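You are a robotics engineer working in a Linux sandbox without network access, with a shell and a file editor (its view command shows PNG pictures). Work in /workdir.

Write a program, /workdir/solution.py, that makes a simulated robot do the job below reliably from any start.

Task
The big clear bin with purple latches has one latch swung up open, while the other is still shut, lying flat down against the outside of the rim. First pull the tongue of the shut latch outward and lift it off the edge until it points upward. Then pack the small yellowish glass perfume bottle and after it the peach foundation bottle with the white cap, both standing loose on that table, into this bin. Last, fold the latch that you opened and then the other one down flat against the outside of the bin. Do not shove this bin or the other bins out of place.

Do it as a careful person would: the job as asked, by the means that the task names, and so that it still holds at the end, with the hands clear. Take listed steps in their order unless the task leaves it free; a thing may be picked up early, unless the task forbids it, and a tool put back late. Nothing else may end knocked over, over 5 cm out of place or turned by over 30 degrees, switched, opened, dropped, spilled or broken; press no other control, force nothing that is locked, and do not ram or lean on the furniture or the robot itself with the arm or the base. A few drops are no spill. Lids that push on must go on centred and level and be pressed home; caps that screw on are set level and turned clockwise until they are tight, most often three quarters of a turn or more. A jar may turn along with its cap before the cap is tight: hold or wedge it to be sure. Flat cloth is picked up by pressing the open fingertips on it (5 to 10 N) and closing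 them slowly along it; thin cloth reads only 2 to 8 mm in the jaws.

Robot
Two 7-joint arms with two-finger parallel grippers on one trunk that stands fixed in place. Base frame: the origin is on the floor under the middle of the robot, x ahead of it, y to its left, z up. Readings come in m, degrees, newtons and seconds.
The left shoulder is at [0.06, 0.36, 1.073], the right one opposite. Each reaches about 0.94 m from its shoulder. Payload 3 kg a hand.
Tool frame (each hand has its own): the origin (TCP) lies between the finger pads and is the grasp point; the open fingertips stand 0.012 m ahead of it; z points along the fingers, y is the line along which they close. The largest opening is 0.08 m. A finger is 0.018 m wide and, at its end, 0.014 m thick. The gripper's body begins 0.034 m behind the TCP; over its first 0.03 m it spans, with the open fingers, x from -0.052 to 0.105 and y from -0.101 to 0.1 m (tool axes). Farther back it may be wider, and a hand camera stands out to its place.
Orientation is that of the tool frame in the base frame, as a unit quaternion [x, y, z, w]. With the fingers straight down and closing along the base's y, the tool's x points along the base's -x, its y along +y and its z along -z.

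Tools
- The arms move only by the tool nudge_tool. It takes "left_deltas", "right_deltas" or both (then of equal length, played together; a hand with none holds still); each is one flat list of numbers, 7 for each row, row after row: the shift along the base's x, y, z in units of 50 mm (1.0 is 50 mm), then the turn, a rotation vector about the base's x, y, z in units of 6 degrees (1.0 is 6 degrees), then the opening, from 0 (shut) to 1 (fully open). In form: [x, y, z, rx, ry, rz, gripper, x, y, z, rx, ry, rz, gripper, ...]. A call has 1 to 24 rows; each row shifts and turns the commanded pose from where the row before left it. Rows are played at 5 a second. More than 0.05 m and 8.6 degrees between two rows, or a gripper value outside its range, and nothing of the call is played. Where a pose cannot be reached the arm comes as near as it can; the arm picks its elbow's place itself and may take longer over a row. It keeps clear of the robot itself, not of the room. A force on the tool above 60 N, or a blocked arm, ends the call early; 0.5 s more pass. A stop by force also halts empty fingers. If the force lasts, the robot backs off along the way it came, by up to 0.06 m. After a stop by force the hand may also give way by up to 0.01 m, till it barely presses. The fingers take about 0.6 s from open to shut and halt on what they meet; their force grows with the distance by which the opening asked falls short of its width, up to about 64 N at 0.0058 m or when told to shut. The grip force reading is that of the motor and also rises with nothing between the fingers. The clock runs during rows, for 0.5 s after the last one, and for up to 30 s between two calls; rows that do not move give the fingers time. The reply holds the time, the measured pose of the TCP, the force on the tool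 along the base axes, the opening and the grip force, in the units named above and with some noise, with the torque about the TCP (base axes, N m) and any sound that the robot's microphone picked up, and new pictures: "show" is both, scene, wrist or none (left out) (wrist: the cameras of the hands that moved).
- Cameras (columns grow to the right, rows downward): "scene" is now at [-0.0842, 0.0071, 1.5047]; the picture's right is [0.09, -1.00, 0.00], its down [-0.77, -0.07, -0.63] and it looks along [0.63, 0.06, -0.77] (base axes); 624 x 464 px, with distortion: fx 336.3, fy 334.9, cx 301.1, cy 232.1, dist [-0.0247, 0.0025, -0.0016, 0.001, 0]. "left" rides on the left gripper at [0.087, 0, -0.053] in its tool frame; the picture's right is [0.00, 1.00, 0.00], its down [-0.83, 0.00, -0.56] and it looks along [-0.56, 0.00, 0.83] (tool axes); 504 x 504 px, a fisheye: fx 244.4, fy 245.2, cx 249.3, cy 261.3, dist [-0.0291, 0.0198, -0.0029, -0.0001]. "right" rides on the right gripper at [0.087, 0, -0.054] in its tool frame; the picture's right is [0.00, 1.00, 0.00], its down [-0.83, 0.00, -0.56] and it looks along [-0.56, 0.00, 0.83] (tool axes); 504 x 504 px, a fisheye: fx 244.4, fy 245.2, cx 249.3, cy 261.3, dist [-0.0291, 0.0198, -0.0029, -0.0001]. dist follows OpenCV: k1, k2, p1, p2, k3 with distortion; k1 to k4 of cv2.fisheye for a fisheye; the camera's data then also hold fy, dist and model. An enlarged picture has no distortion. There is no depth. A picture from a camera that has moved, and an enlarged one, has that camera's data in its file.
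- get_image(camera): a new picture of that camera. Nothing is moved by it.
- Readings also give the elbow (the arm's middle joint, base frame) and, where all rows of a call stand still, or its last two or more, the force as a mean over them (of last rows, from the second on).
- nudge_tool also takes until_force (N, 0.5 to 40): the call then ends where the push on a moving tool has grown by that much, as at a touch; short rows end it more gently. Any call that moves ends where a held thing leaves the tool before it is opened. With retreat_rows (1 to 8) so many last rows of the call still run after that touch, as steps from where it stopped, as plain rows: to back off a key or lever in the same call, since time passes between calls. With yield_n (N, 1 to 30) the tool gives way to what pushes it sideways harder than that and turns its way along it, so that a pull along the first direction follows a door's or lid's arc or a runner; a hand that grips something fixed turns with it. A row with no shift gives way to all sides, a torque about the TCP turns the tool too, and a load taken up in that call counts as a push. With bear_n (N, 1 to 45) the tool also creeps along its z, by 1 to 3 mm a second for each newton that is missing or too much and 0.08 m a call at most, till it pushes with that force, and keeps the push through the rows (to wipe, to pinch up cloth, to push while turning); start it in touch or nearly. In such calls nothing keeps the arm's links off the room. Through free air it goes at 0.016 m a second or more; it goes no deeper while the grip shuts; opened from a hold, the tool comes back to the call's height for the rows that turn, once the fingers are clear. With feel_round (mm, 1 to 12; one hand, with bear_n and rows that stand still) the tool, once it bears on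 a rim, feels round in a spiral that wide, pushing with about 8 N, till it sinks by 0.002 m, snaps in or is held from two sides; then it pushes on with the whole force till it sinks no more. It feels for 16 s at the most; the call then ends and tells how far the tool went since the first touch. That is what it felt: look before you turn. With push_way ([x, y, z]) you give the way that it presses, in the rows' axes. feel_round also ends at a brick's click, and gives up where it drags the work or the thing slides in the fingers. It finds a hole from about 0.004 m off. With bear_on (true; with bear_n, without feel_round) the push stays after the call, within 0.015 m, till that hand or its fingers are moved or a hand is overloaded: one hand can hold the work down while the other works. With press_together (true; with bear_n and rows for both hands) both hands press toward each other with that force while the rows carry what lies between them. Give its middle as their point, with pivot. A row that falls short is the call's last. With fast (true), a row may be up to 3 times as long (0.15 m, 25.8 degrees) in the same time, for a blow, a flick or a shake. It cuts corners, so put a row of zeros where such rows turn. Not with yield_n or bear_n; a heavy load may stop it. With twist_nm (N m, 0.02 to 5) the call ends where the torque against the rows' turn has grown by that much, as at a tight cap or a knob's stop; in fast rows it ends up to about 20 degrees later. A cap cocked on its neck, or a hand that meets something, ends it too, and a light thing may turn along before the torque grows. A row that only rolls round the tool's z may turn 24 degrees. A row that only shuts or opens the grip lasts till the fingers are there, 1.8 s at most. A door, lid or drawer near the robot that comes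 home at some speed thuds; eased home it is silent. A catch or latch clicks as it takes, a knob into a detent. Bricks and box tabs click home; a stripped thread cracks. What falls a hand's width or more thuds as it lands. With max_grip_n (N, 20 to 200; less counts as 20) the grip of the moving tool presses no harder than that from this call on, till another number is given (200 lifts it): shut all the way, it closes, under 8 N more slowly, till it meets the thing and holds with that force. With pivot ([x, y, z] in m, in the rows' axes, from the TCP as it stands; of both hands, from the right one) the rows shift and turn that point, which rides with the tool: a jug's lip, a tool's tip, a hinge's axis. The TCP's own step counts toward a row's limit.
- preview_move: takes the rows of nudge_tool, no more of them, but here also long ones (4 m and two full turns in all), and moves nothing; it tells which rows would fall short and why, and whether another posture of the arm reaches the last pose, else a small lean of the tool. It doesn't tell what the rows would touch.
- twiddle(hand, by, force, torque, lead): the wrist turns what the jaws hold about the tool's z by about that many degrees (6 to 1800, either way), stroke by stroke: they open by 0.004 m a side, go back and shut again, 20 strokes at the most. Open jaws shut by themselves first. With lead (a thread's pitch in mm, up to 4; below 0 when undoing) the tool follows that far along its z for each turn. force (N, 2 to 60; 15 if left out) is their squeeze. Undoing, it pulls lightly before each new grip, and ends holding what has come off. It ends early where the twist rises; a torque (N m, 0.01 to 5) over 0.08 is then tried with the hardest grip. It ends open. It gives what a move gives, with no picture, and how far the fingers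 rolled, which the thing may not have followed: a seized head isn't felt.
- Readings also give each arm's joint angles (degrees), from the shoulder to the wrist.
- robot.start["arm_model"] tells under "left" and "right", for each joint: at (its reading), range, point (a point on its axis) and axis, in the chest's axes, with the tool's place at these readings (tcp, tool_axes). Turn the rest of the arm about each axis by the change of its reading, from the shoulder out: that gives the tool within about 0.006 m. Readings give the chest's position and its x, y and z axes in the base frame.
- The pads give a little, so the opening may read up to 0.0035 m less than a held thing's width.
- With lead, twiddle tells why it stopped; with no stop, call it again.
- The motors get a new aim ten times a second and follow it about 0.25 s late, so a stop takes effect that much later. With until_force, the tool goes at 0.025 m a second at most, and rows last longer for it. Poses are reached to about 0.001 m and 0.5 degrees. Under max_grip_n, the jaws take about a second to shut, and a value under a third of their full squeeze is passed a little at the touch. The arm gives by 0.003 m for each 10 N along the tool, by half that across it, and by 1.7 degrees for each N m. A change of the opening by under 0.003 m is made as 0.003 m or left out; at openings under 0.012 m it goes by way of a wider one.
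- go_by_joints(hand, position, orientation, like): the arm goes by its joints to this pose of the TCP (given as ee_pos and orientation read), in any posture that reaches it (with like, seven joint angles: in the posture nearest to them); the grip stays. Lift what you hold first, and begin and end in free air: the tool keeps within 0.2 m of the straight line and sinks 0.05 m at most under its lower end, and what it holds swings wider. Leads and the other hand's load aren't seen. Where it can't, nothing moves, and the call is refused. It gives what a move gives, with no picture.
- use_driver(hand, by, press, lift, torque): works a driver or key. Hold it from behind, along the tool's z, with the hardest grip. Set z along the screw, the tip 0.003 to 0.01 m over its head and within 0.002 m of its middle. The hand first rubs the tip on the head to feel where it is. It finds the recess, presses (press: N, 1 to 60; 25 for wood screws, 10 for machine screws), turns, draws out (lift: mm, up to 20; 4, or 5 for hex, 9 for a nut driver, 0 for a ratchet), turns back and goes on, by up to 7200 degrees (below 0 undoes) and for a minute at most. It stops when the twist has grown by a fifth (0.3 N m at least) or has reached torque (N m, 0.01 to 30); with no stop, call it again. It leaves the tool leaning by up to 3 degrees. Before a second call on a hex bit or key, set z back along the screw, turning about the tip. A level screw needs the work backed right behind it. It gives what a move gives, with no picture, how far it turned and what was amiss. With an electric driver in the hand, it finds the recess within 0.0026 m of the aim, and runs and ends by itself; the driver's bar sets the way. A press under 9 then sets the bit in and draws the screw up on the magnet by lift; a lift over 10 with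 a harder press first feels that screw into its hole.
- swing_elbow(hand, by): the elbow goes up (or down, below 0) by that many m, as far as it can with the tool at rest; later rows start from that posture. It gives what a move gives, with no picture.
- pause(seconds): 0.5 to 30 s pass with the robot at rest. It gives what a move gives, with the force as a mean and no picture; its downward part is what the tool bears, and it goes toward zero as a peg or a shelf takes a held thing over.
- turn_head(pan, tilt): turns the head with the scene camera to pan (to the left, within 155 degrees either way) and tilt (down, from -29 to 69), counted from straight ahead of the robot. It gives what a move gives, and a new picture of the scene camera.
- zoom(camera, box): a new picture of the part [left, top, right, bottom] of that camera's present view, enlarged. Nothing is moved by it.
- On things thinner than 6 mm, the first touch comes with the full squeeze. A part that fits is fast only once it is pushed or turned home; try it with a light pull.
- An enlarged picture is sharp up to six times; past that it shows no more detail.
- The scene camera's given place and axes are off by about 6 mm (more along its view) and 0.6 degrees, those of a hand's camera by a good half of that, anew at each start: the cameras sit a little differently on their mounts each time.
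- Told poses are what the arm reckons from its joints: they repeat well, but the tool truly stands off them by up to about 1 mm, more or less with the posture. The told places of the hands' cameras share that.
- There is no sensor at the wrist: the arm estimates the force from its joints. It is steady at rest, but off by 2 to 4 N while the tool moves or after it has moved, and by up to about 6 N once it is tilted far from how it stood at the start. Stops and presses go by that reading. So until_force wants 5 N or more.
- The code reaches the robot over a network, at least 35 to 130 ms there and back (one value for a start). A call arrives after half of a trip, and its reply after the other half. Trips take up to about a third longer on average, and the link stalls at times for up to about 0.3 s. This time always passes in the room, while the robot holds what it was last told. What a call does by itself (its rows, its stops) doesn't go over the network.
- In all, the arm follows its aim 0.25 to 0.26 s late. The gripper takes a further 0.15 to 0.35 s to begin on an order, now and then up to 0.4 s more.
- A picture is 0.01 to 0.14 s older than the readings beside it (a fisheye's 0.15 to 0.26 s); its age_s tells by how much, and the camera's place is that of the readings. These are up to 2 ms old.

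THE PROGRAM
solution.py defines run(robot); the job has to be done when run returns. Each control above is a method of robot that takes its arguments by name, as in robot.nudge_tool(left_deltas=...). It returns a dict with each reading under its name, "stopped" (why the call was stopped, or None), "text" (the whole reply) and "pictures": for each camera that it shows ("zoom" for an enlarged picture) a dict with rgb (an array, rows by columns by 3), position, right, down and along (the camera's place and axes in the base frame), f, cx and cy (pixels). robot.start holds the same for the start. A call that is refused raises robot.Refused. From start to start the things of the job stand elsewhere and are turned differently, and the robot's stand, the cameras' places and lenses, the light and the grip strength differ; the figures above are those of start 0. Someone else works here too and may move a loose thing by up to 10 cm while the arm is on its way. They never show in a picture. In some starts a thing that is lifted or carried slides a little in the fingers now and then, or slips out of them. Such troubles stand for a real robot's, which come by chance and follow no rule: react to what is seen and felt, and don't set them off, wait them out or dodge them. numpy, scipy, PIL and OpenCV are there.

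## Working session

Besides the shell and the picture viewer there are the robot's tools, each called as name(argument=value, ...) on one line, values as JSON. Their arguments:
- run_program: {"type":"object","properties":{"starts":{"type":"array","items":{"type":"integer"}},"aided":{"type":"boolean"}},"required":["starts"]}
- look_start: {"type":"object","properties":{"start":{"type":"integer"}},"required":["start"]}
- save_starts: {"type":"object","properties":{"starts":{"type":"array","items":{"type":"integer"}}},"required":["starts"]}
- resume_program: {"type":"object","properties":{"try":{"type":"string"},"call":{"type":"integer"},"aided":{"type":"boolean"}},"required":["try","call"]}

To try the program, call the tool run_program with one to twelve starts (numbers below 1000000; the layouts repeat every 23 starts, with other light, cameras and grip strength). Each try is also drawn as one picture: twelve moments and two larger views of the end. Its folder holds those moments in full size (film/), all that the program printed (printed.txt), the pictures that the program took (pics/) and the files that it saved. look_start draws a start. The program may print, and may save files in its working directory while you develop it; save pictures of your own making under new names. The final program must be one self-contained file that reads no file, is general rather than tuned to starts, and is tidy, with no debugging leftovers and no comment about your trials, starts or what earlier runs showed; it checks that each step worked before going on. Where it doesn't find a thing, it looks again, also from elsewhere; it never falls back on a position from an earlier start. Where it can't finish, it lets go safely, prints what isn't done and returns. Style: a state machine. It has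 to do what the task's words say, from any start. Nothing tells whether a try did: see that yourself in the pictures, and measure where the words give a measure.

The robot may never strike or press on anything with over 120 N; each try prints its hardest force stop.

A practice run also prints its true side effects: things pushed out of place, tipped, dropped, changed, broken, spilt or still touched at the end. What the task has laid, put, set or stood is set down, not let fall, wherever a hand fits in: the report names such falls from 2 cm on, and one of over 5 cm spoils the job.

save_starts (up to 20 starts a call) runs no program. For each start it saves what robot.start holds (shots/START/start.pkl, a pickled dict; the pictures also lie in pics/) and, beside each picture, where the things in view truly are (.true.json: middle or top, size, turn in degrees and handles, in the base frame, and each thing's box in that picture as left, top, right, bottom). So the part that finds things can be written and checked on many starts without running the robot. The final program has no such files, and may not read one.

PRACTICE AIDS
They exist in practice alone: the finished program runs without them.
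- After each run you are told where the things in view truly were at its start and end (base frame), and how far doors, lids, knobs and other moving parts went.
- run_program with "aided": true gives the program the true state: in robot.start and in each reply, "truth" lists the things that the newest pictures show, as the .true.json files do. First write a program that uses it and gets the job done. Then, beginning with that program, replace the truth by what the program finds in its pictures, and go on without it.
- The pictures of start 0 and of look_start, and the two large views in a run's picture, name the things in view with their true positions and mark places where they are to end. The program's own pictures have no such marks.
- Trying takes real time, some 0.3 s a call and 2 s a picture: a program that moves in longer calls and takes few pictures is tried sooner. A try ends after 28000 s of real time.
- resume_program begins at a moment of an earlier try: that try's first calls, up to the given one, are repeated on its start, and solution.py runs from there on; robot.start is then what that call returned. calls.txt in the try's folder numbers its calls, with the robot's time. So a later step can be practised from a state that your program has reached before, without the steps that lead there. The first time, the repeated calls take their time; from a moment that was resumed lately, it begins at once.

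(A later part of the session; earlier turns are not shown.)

```bash
cd /workdir && ls && wc -l src/*.py && cat runs/040_start6918/trace.txt | head -150
```

```text
brief.py
col.py
collect.py
crop.py
d_load.py
d_log.py
dbg.py
dev.py
drop.py
dropin.py
e1.py
e10.py
e11.py
e12.py
e13.py
e14.py
e15.py
e16.py
e2.py
e3.py
e4.py
e5.py
e6.py
e7.py
e8.py
e9.py
ed.py
ev.py
g.py
hz.py
lbrief.py
lib.py
lint.py
mont.py
nosqueeze.py
only_latch.py
ortho.py
pics
pressdbg.py
pur.py
runs
shots
solution.py
src
src_v1
src_v2
src_v3
src_v4
src_v5
start0
t13.py
t_bot.py
t_brace.py
t_c2.py
t_c3.py
t_col.py
t_fit.py
t_fit2.py
t_inbin.py
t_kit.py
t_lat.py
t_lat2.py
t_mc.py
t_ov.py
t_pair.py
t_plan.py
t_reach.py
t_ref.py
t_show.py
tr.py
tr2.py
v
wall.py
  101 src/a_base.py
   90 src/b_picture.py
  167 src/c_latch.py
  252 src/d_table.py
   69 src/e_bin.py
  144 src/g_arm.py
  217 src/h_plan.py
  591 src/j_job.py
 1631 total
== find_bin t=0
   latch 6 [0.713 0.479 0.923] 180.0 []
   latch 6 [0.723 0.104 0.922] 1.3 []
== pull_tongue t=49
   latch 3 [0.723 0.104 0.921] -0.1 []
    right True [0.723 0.148 0.91 ] to [0.724 0.149 0.909] lean 26 w 80.1 [ 2.8 -2.1  2.3] tq 0.86 g 1 None 
   latch 3 [0.724 0.105 0.921] 17.2 []
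== lift_tongue t=90
   latch 3 [0.723 0.105 0.923] 181.2 []
== find_cartons t=114
   cartons [([0.746, 0.348, 0.798]), ([0.674, 0.356, 0.798]), ([0.731, 0.385, 0.798]), ([0.66 , 0.393, 0.798])]
== survey_table t=127
   find perf 3 (1, ([ 0.837, -0.299,  0.79 ])) 0.88 []
   find foun 3 (1, ([ 0.671, -0.248,  0.804])) 0.77 []
== pick t=142
   find perf 3 (1, ([ 0.835, -0.3  ,  0.791])) 0.80 []
    right True [ 0.835 -0.3    0.881] to [ 0.835 -0.3    0.881] lean 12 w 59.8 [0.8 1.4 1.6] tq 0.40 g 0 None 
   find perf 1 (1, ([ 0.837, -0.301,  0.791])) 0.92 []
    right False [ 0.835 -0.3    0.857] to [ 0.835 -0.3    0.831] lean 12 w 60.2 [1.4 0.4 1.6] tq 0.18 g 1 stopped in row 8 (right hand): touch; the commanded pose now lies on the row's line, as far along as the tool got 
PICK: the right hand did not get through: stopped in row 8 (right hand): the force on the tool changed by as much as was asked; the commanded pose now lies on the row's line, as far along as the tool got
== survey_table t=165
   find perf 3 (1, ([ 0.836, -0.299,  0.79 ])) 0.89 []
   find foun 3 (1, ([ 0.67 , -0.249,  0.804])) 0.77 []
== pick t=176
   find perf 3 (1, ([ 0.836, -0.299,  0.791])) 0.82 []
    right True [ 0.836 -0.299  0.881] to [ 0.836 -0.299  0.881] lean 12 w 59.8 [-0.1 -0.2  2.5] tq 0.23 g 0 None 
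   find perf 1 (1, ([ 0.836, -0.3  ,  0.791])) 0.87 []
    right True [ 0.836 -0.299  0.831] to [ 0.836 -0.299  0.831] lean 12 w 59.8 [0.2 0.9 1.9] tq 0.37 g 0 None 
    right True [ 0.836 -0.299  0.832] to [ 0.836 -0.299  0.831] lean 12 w 33.6 [0.4 1.  3. ] tq 0.42 g 28 None 
== set_aside t=203
    right False [ 0.836 -0.299  0.91 ] to [ 0.71  -0.049  1.006] lean 12 w 20.6 [ 0.2  1.1 -0.5] tq 0.33 g 0 stopped in row 3 (right hand): the held thing left the tool; the commanded pose is now the measured one 
SET_ASIDE: the perfume bottle is not in the fingers
== survey_table t=210
   find perf 3 (1, ([ 0.838, -0.303,  0.79 ])) 0.88 []
   find foun 3 (1, ([ 0.67 , -0.249,  0.804])) 0.76 []
== pick t=220
   find perf 3 (1, ([ 0.838, -0.304,  0.791])) 0.76 []
    right True [ 0.838 -0.305  0.881] to [ 0.838 -0.304  0.881] lean 17 w 59.8 [-0.3  1.5  1.9] tq 0.34 g 0 None 
   find perf 1 (1, ([ 0.839, -0.305,  0.791])) 0.93 []
    right False [ 0.839 -0.304  0.857] to [ 0.838 -0.304  0.831] lean 17 w 60.2 [0.1 1.  1.5] tq 0.25 g 0 stopped in row 8 (right hand): touch; the commanded pose now lies on the row's line, as far along as the tool got 
PICK: the right hand did not get through: stopped in row 8 (right hand): the force on the tool changed by as much as was asked; the commanded pose now lies on the row's line, as far along as the tool got
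== survey_table t=246
   find perf 3 (1, ([ 0.838, -0.303,  0.79 ])) 0.89 []
   find foun 3 (1, ([ 0.67 , -0.249,  0.804])) 0.75 []
== pick t=257
   find perf 3 (1, ([ 0.839, -0.304,  0.791])) 0.77 []
    right True [ 0.839 -0.304  0.88 ] to [ 0.839 -0.304  0.881] lean 0 w 59.8 [0.1 0.  2.5] tq 0.29 g 0 None 
   find perf 1 (1, ([ 0.84 , -0.305,  0.791])) 0.93 []
    right False [ 0.839 -0.304  0.866] to [ 0.839 -0.304  0.831] lean 0 w 59.8 [0.7 0.2 2.7] tq 0.19 g 0 stopped in row 6 (right hand): touch; the commanded pose now lies on the row's line, as far along as the tool got 
PICK: the right hand did not get through: stopped in row 6 (right hand): the force on the tool changed by as much as was asked; the commanded pose now lies on the row's line, as far along as the tool got
== survey_table t=280
   find perf 3 (1, ([ 0.838, -0.302,  0.79 ])) 0.88 []
   find foun 3 (1, ([ 0.67 , -0.249,  0.804])) 0.76 []
== pick t=292
   find perf 3 (1, ([ 0.838, -0.304,  0.791])) 0.75 []
    right True [ 0.838 -0.304  0.881] to [ 0.838 -0.304  0.881] lean 0 w 59.8 [-0.2  0.4  1. ] tq 0.23 g 0 None 
   find perf 1 (1, ([ 0.839, -0.304,  0.791])) 0.74 []
    right False [ 0.838 -0.304  0.865] to [ 0.838 -0.304  0.831] lean 1 w 59.8 [-0.8  0.4  0.1] tq 0.18 g 0 stopped in row 6 (right hand): touch; the commanded pose now lies on the row's line, as far along as the tool got 
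PICK: the right hand did not get through: stopped in row 6 (right hand): the force on the tool changed by as much as was asked; the commanded pose now lies on the row's line, as far along as the tool got
== survey_table t=314
   find perf 3 (1, ([ 0.838, -0.302,  0.79 ])) 0.88 []
   find foun 3 (1, ([ 0.671, -0.248,  0.804])) 0.77 []
== pick t=325
   find perf 3 (1, ([ 0.838, -0.304,  0.791])) 0.76 []
    right True [ 0.838 -0.304  0.881] to [ 0.838 -0.304  0.881] lean 0 w 59.8 [0.6 0.5 1.8] tq 0.22 g 0 None 
   find perf 1 (1, ([ 0.839, -0.304,  0.791])) 0.93 []
    right False [ 0.839 -0.303  0.84 ] to [ 0.838 -0.304  0.831] lean 0 w 59.8 [0.7 0.2 0. ] tq 0.16 g 0 stopped in row 12 (right hand): touch; the commanded pose now lies on the row's line, as far along as the tool got 
PICK: the right hand did not get through: stopped in row 12 (right hand): the force on the tool changed by as much as was asked; the commanded pose now lies on the row's line, as far along as the tool got
== survey_table t=350
   find perf 3 (1, ([ 0.839, -0.302,  0.79 ])) 0.90 []
   find foun 3 (1, ([ 0.67 , -0.249,  0.804])) 0.77 []
== pick t=362
   find perf 3 (1, ([ 0.838, -0.303,  0.791])) 0.76 []
    right True [ 0.838 -0.303  0.88 ] to [ 0.838 -0.303  0.881] lean 0 w 59.8 [0.4 0.1 1.6] tq 0.13 g 0 None 
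   find perf 1 (1, ([ 0.839, -0.3  ,  0.791])) 0.21 []
    right False [ 0.839 -0.304  0.842] to [ 0.838 -0.303  0.831] lean 1 w 59.8 [ 0.8 -0.9  0.1] tq 0.34 g 0 stopped in row 11 (right hand): touch; the commanded pose now lies on the row's line, as far along as the tool got 
PICK: the right hand did not get through: stopped in row 11 (right hand): the force on the tool changed by as much as was asked; the commanded pose now lies on the row's line, as far along as the tool got
== survey_table t=385
   find perf 3 (1, ([ 0.839, -0.302,  0.79 ])) 0.87 []
   find foun 3 (1, ([ 0.671, -0.248,  0.804])) 0.78 []
== pick t=396
   find perf 3 (1, ([ 0.838, -0.303,  0.791])) 0.75 []
    right True [ 0.838 -0.302  0.881] to [ 0.838 -0.303  0.881] lean 0 w 59.8 [1.3 0.6 1.2] tq 0.30 g 0 None 
   find perf 1 (1, ([ 0.832, -0.273,  0.791])) 0.02 []
PICK: the perfume bottle seems to have moved
== survey_table t=417
   find perf 3 (1, ([ 0.838, -0.302,  0.79 ])) 0.88 []
   find foun 3 (1, ([ 0.671, -0.248,  0.804])) 0.76 []
== pick t=429
   find perf 3 (1, ([ 0.838, -0.303,  0.791])) 0.75 []
    right True [ 0.838 -0.303  0.881] to [ 0.838 -0.303  0.881] lean 0 w 59.8 [1.  0.8 1.8] tq 0.30 g 0 None 
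    right False [ 0.838 -0.302  0.843] to [ 0.838 -0.303  0.831] lean 0 w 59.8 [-1.9  0.2  0. ] tq 0.21 g 0 stopped in row 11 (right hand): touch; the commanded pose now lies on the row's line, as far along as the tool got 
PICK: the right hand did not get through: stopped in row 11 (right hand): the force on the tool changed by as much as was asked; the commanded pose now lies on the row's line, as far along as the tool got
== survey_table t=453
   find perf 3 (1, ([ 0.839, -0.302,  0.79 ])) 0.89 []
   find foun 3 (1, ([ 0.671, -0.248,  0.804])) 0.77 []
== pick t=465
   find perf 3 (1, ([ 0.838, -0.303,  0.791])) 0.76 []
    right True [ 0.839 -0.304  0.881] to [ 0.838 -0.303  0.881] lean 0 w 59.8 [0.2 0.  0.1] tq 0.16 g 0 None 
    right False [ 0.839 -0.305  0.844] to [ 0.838 -0.303  0.831] lean 0 w 59.8 [0.8 1.3 1.5] tq 0.36 g 0 stopped in row 11 (right hand): touch; the commanded pose now lies on the row's line, as far along as the tool got 
PICK: the right hand did not get through: stopped in row 11 (right hand): the force on the tool changed by as much as was asked; the commanded pose now lies on the row's line, as far along as the tool got
== survey_table t=493
   find perf 3 (1, ([ 0.839, -0.303,  0.79 ])) 0.90 []
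   find foun 3 (1, ([ 0.67 , -0.248,  0.804])) 0.77 []
== pick t=504
   find perf 3 (1, ([ 0.838, -0.304,  0.791])) 0.75 []
    right True [ 0.838 -0.302  0.881] to [ 0.838 -0.304  0.881] lean 0 w 59.8 [0.3 1.5 0.4] tq 0.22 g 0 None 
    right True [ 0.838 -0.302  0.834] to [ 0.838 -0.304  0.831] lean 1 w 59.5 [-2.9  0.2  6.8] tq 0.22 g 0 None 
    right True [ 0.838 -0.303  0.831] to [ 0.838 -0.304  0.831] lean 0 w 32.5 [0.5 1.4 0.9] tq 0.21 g 28 None 
== set_aside t=532
    right False [ 0.71  -0.049  0.837] to [ 0.71  -0.049  0.81 ] lean 0 w 31.5 [ 0.3  0.2 -1.1] tq 0.25 g 28 stopped in row 17 (right hand): touch; the commanded pose now lies on the row's line, as far along as the tool got 
    right False [ 0.71  -0.049  0.837] to [ 0.71  -0.049  0.81 ] lean 0 w 31.5 [-1.4  1.  -2.8] tq 0.28 g 28 stopped in row 2 (right hand): touch; the commanded pose now lies on the row's line, as far along as the tool got 
== pick t=554
   find perf 3 (1, ([ 0.709, -0.052,  0.791])) 0.90 []
    left True [ 0.71  -0.051  0.86 ] to [ 0.709 -0.052  0.861] lean 0 w 59.8 [-0.9  0.4  0. ] tq 0.14 g 0 None 
   find perf 1 (1, ([ 0.71 , -0.054,  0.791])) 0.89 []
    left True [ 0.71  -0.051  0.811] to [ 0.709 -0.052  0.811] lean 0 w 59.8 [-1.3  0.3 -0.5] tq 0.03 g 0 None 
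    left True [ 0.71  -0.051  0.811] to [ 0.709 -0.052  0.811] lean 0 w 36.7 [-1.   0.4 -0.5] tq 0.07 g 28 None 
== stow t=591
    left False [0.747 0.347 0.863] to [0.746 0.348 0.843] lean 0 w 36.7 [-1.7  0.1 -0.5] tq 0.19 g 28 stopped in row 20 (left hand): touch; the commanded pose now lies on the row's line, as far along as the tool got 
    left False [0.747 0.347 0.863] to [0.746 0.348 0.843] lean 0 w 36.7 [-2.5 -1.   0.7] tq 0.23 g 28 stopped in row 3 (left hand): touch; the commanded pose now lies on the row's line, as far along as the tool got 
== check_packed t=614
   find perf 3 (1, ([0.744, 0.346, 0.843])) 0.60 []
   find perf 3 (0, ([0.778, 0.366, 0.769])) 0.22 []
   find perf 3 (1, ([0.757, 0.344, 0.826])) 0.40 []
   find perf 3 (1, ([0.732, 0.345, 0.866])) 0.34 []
== find_cartons t=626
   cartons [([0.746, 0.346, 0.801]), ([0.674, 0.354, 0.801]), ([0.66 , 0.391, 0.801]), ([0.731, 0.383, 0.801])]
== survey_table t=633
   find foun 3 (1, ([ 0.67 , -0.249,  0.804])) 0.76 []
== pick t=648
   find foun 3 (1, ([ 0.67 , -0.248,  0.805])) 0.78 []
    left True [ 0.67  -0.247  0.895] to [ 0.67  -0.248  0.896] lean 24 w 59.8 [-1.6 -1.9 -0.1] tq 0.16 g 0 None 
   find foun 1 (1, ([ 0.669, -0.249,  0.805])) 0.80 []
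    left True [ 0.669 -0.248  0.846] to [ 0.67  -0.248  0.846] lean 24 w 59.8 [-2.4 -0.8  0.6] tq 0.16 g 0 None 
    left True [ 0.669 -0.248  0.846] to [ 0.67  -0.248  0.846] lean 24 w 36.4 [-2.4 -0.8  0.6] tq 0.15 g 28 None 
== stow t=684
    left False [0.673 0.354 0.898] to [0.674 0.354 0.881] lean 24 w 36.4 [-2.7 -0.8  0.6] tq 0.26 g 28 stopped in row 20 (left hand): touch; the commanded pose now lies on the row's line, as far along as the tool got 
    left False [0.674 0.354 0.896] to [0.674 0.354 0.881] lean 24 w 36.4 [-1.7 -0.8  2.5] tq 0.19 g 27 stopped in row 3 (left hand): touch; the commanded pose now lies on the row's line, as far along as the tool got 
== check_packed t=712
   find foun 3 (1, ([0.671, 0.354, 0.86 ])) 0.80 []
   find foun 3 (1, ([0.673, 0.353, 0.81 ])) 0.22 []
   find foun 3 (1, ([0.672, 0.353, 0.84 ])) 0.56 []
   find foun 3 (1, ([0.663, 0.354, 0.88 ])) 0.33 []
== fold_latch t=726
   latch 3 [0.724 0.105 0.922] 179.8 []
    left True [0.724 0.112 0.908] to [0.724 0.112 0.908] lean 0 w 27.3 [-1.9 -1.5  0. ] tq 0.15 g 0 None 
    left True [0.724 0.11  0.908] to [0.724 0.112 0.908] lean 0 w 21.7 [-0.9 -4.   1.1] tq 0.13 g 2 None 
    left True [0.724 0.111 0.907] to [0.724 0.112 0.908] lean 0 w 19.2 [-1.4 -4.2  0.8] tq 0.19 g 16 None 
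    left True [0.724 0.112 0.907] to [0.724 0.112 0.908] lean 0 w 16.4 [-1.2  0.8  0.6] tq 0.31 g 28 None 
```

```bash
cd /workdir && cat src/h_plan.py
```

```text
# ---------------------------------------------------------------- planning the bottles' moves

SWINGS = sorted(range(-105, 151, 15), key=abs)
APPROACH = 0.05          # the hand comes down onto a bottle, and with one, from so far over it
SLIDE = 0.035            # how far a bottle may slide down in the fingers
STROKE = 0.07            # how far a lying bottle is raked at a time
RAKE_POSTURES = (40, 0.039), (20, 0.022)     # the hand's lean, and the TCP's height over the table


@dataclass(frozen=True)
class Grip:
    """How a bottle sits in a hand, as it is when the bottle rests on something."""
    arm: Arm
    kind: Kind
    along: float         # from the bottle's base to the TCP
    lean: float
    points: int          # where the cap points: 0 up, 1 the way the camera looks, -1 back

    def pose(self, spot, way):
        height = self.kind.radius + 0.002 if self.points else self.along
        return spot + height * UP, hand_down(way, self.lean)

    def bottle(self, spot, way):
        if not self.points:
            return Bottle(self.kind, spot, UP)
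        return Bottle(self.kind, spot + self.kind.radius * UP - self.along * self.points * way, self.points * way)

    def spine(self, pose):
        """Points along the bottle's axis when the hand is at a pose."""
        spot, way = np.zeros(3), heading(0)
        (place, axes), bottle = self.pose(spot, way), self.bottle(spot, way)
        heights = np.linspace(self.kind.radius, self.kind.height - self.kind.radius, 5)
        return pose[0] + (bottle.base + np.outer(heights, bottle.axis) - place) @ axes @ pose[1].T


@dataclass
class Move:
    """Take a bottle with the hand at one pose and set it down at another."""
    grip: Grip
    grasp: tuple
    target: tuple
    result: Bottle


@dataclass
class Stroke:
    """Rake a lying bottle: the shut fingertips go down behind it and are drawn back."""
    arm: Arm
    start: tuple
    back: np.ndarray

    @property
    def entry(self):
        """Where the hand comes down, clear of the rim that the bottle may lie under."""
        return shifted(self.start, RIM_OVERHANG * self.back + 0.03 * UP)


class Planner:
    """Works out how a loose bottle gets into the bin, one move at a time.

    A bottle goes in upright. So a lying one is stood up on the table first, after raking it into the open
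    and turning it if need be; and one that the packing hand cannot take is first set where it can.
    """

    def __init__(self, arms, big_bin, table, bin_spots, others, blocked):
        self.arms, self.bin, self.table, self.blocked = arms, big_bin, table, blocked
        self.others = np.vstack([np.empty((0, 3)), *map(bottle_obstacles, others)])
        self.bin_spots = [spot for spot in bin_spots if self.gap_to_others(spot[None])[0] > 0.028]
        self.known = np.vstack([big_bin.obstacles(), self.others])
        guessed = table.obstacles()
        self.guessed = guessed[~big_bin.covers(guessed, 0.03)]
        self.stowings, self.waysides = {}, {}

    def gap_to_others(self, spots):
        return cdist(spots[:, :2], self.others[:, :2]).min(1, initial=1.0)

    def all_grasps(self, arm, bottle):
        """Grips, each with the pose that takes it and how awkward that is. The jaws straighten a twist."""
        kind = bottle.kind
        if bottle.standing:
            for along, twist, lean, swing in product(kind.grips, (0, -12, 12), (0, 12, 24, 40), SWINGS):
                grip, way = Grip(arm, kind, along, lean, 0), arm.toward(bottle.base, swing)
                pose = grip.pose(bottle.base, way)
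                awkward = 600 * (along - kind.grips[0]) + 0.6 * abs(twist) + 0.4 * lean + 0.03 * abs(swing)
                yield grip, swung(pose, pose[0], way, twist), awkward
            return
        for twist, points, lean, along in product((0, -25, 25), (1, -1), (-45, -20, 0, 20),
                                                  (kind.grips[0], kind.height / 2, 0.025)):
            grip, way = Grip(arm, kind, along, lean, points), turn(UP, twist) @ (points * bottle.axis)
            spot = bottle.base + along * bottle.axis - kind.radius * UP
            under_palm = kind.height - along if lean * points < 0 else along
            if abs(lean) * under_palm > 1.2 or (lean == -45 and way @ arm.toward(spot) > 0.3):
                continue
            pose = grip.pose(spot, way)
            if lean == -45 and points == 1:
                yield replace(grip, lean=45, points=0), pose, 0.3 * abs(twist)
            else:
                yield grip, pose, 40 + 0.3 * abs(twist) + 0.1 * abs(lean) + 100 * abs(along - kind.height / 2)

    def room(self, arm, pose):
        """The hand's gaps to what is known and to what is guessed; None if it cannot come down to the pose."""
        if not arm.reaches(pose, lifted(pose, APPROACH)):
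            return None
        known = clearance(pose, self.known)
        return (known, clearance(pose, self.guessed)) if known > 0.005 else None

    def is_roomy(self, arm, pose):
        return min(self.room(arm, pose) or [0]) > 0.005

    def was_blocked(self, pose):
        return any(np.linalg.norm(level(pose[0] - stop[0])) < 0.02 and pose[0][2] < stop[0][2] + 0.002
                   and np.linalg.norm(spin_between(stop, pose)) < 20 for stop in self.blocked)

    def grasps(self, bottle):
        """Grips with their poses, the best first: those with room to spare, and those that may meet a bin."""
        options = []
        for arm in self.arms:
            for grip, pose, awkward in self.all_grasps(arm, bottle):
                gaps = self.room(arm, pose)
                if gaps and not self.was_blocked(pose):
                    merit = min(gaps[0], 0.015) + 2 * min(gaps[1], 0.01) + min(arm.spare_reach(pose), 0.1) / 20
                    options.append((awkward * MM - merit, gaps[1] > 0, (grip, pose)))
        options.sort(key=lambda option: option[0])
        return [[grasp for _, clear, grasp in options if clear == wanted] for wanted in (True, False)]

    def set_downs(self, grip, spot):
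        """Poses that rest the bottle on a spot, each with the bottle as it then is; the roomiest first."""
        options = []
        for swing in SWINGS:
            way = grip.arm.toward(spot, swing)
            pose = grip.pose(spot, way)
            gap = min(self.room(grip.arm, lifted(pose, 0.003)) or [0])
            if gap > 0.005:
                options.append((0.03 * MM * abs(swing) - min(gap, 0.02), (pose, grip.bottle(spot, way))))
        return [option for _, option in sorted(options, key=lambda option: option[0])]

    def into_bin(self, grip):
        if grip not in self.stowings:
            firm = not grip.points and grip.along == grip.kind.grips[0] and grip.lean < 30
            options = (self.set_downs(grip, spot) for spot in self.bin_spots if firm)
            self.stowings[grip] = next(filter(None, options), [])[:3]
        return self.stowings[grip]

    def room_at(self, spots):
        """How far the bare table extends around each of the spots."""
        return np.min([self.table.at(self.table.room(), spots), self.gap_to_others(spots), self.bin.gap(spots)], axis=0)

    def free_spots(self):
        spots = self.table.cells[::2, ::2].reshape(-1, 3)
        return spots[self.room_at(spots) > 0.055]

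    def comfort(self, spots, arms):
        """How well each of the spots suits one of the arms, for room and for reach."""
        spare = [max(arm.spare_reach((spot + 0.15 * UP, hand_down(arm.toward(spot)))) for arm in arms)
                 for spot in spots]
        return np.minimum(self.room_at(spots), 0.14) + 2 * np.minimum(spare, 0.035)

    def is_further(self, bottle):
        """Whether a standing bottle can go straight into the bin, or a lying one be stood up."""
        return any((self.into_bin(grip) if bottle.standing else not grip.points) and self.is_roomy(arm, pose)
                   and arm.spare_reach(lifted(pose, APPROACH)) > arm.REACH_MARGIN + 0.005
                   for arm in self.arms for grip, pose, awkward in self.all_grasps(arm, bottle)
                   if awkward < (13 if bottle.standing else 1))

    def onto_table(self, grip):
        """Set-downs on the table that bring the bottle further."""
        if grip not in self.waysides:
            spots = self.free_spots()
            packer = min(self.arms, key=lambda arm: np.linalg.norm(self.bin.centre - arm.shoulder))
            spots = spots[np.argsort(-self.comfort(spots, [grip.arm if grip.points else packer]))]
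            options = (option for spot in spots[:60] for option in self.set_downs(grip, spot)[:15 if grip.points else 1]
                       if self.is_further(option[1]))
            self.waysides[grip] = list(islice(options, 3))
        return self.waysides[grip]

    def moves(self, bottle, pack=True):
        """Moves that bring a bottle further, the best first. Without `pack` it stays on the table."""
        clear, doubtful = self.grasps(bottle)
        for grasps in (clear, doubtful) if bottle.standing or not self.strokes(bottle) else [clear]:
            for destinations in (self.into_bin, self.onto_table)[0 if pack else 1:]:
                for grip, grasp in grasps:
                    for target, result in destinations(grip):
                        yield Move(grip, grasp, target, result)

    def strokes(self, bottle):
        """Strokes that bring a lying bottle toward more room and reach, the best first."""
        foot = bottle.middle - bottle.kind.radius * UP
        sides = np.outer((1, -1), np.cross(bottle.axis, UP))
        back = sides[np.argmax(self.comfort(foot + STROKE * sides, self.arms) + self.room_at(foot + STROKE * sides))]
        options = []
        for arm, behind, along, veer, (lean, height) in product(
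                self.arms, (0.033, 0.018, 0.003), (0, -0.035, 0.035), (0, -25, 25, -50, 50), RAKE_POSTURES):
            start = foot + along * bottle.axis - behind * back + height * UP, hand_down(turn(UP, veer) @ -back, lean)
            stroke = Stroke(arm, start, back)
            gaps = arm.reaches(start) and self.room(arm, stroke.entry)
            if gaps and not self.was_blocked(stroke.entry):
                merit = behind + 2 * min(gaps[1], 0.005) - 0.2 * abs(along) - 0.1 * MM * abs(veer) - 0.1 * height
                options.append((-merit, stroke))
        return [stroke for _, stroke in sorted(options, key=lambda option: option[0])]

    def carry(self, grip, start, target):
        """Poses that carry a held bottle to just over its target, no higher than need be."""
        points = np.vstack([self.known, self.guessed])

        def is_clear(pose):
            spine = np.vstack([grip.spine(pose), grip.spine(lifted(pose, -SLIDE))])
            return (spine[:, 2].min() > self.bin.centre[2] + grip.kind.radius and clearance(pose, points) > 0.008
                    and cdist(spine, points).min() > grip.kind.radius + 0.008)

        above = lifted(target, APPROACH)
        for height in self.bin.centre[2] + np.arange(0.1, 0.35, 0.02):
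            way = grip.arm.route(above, height, start)
            if all(is_clear(pose) for ends in zip(way, way[1:-1]) for pose in poses_between(*ends, 20)):
                break
        return way
```

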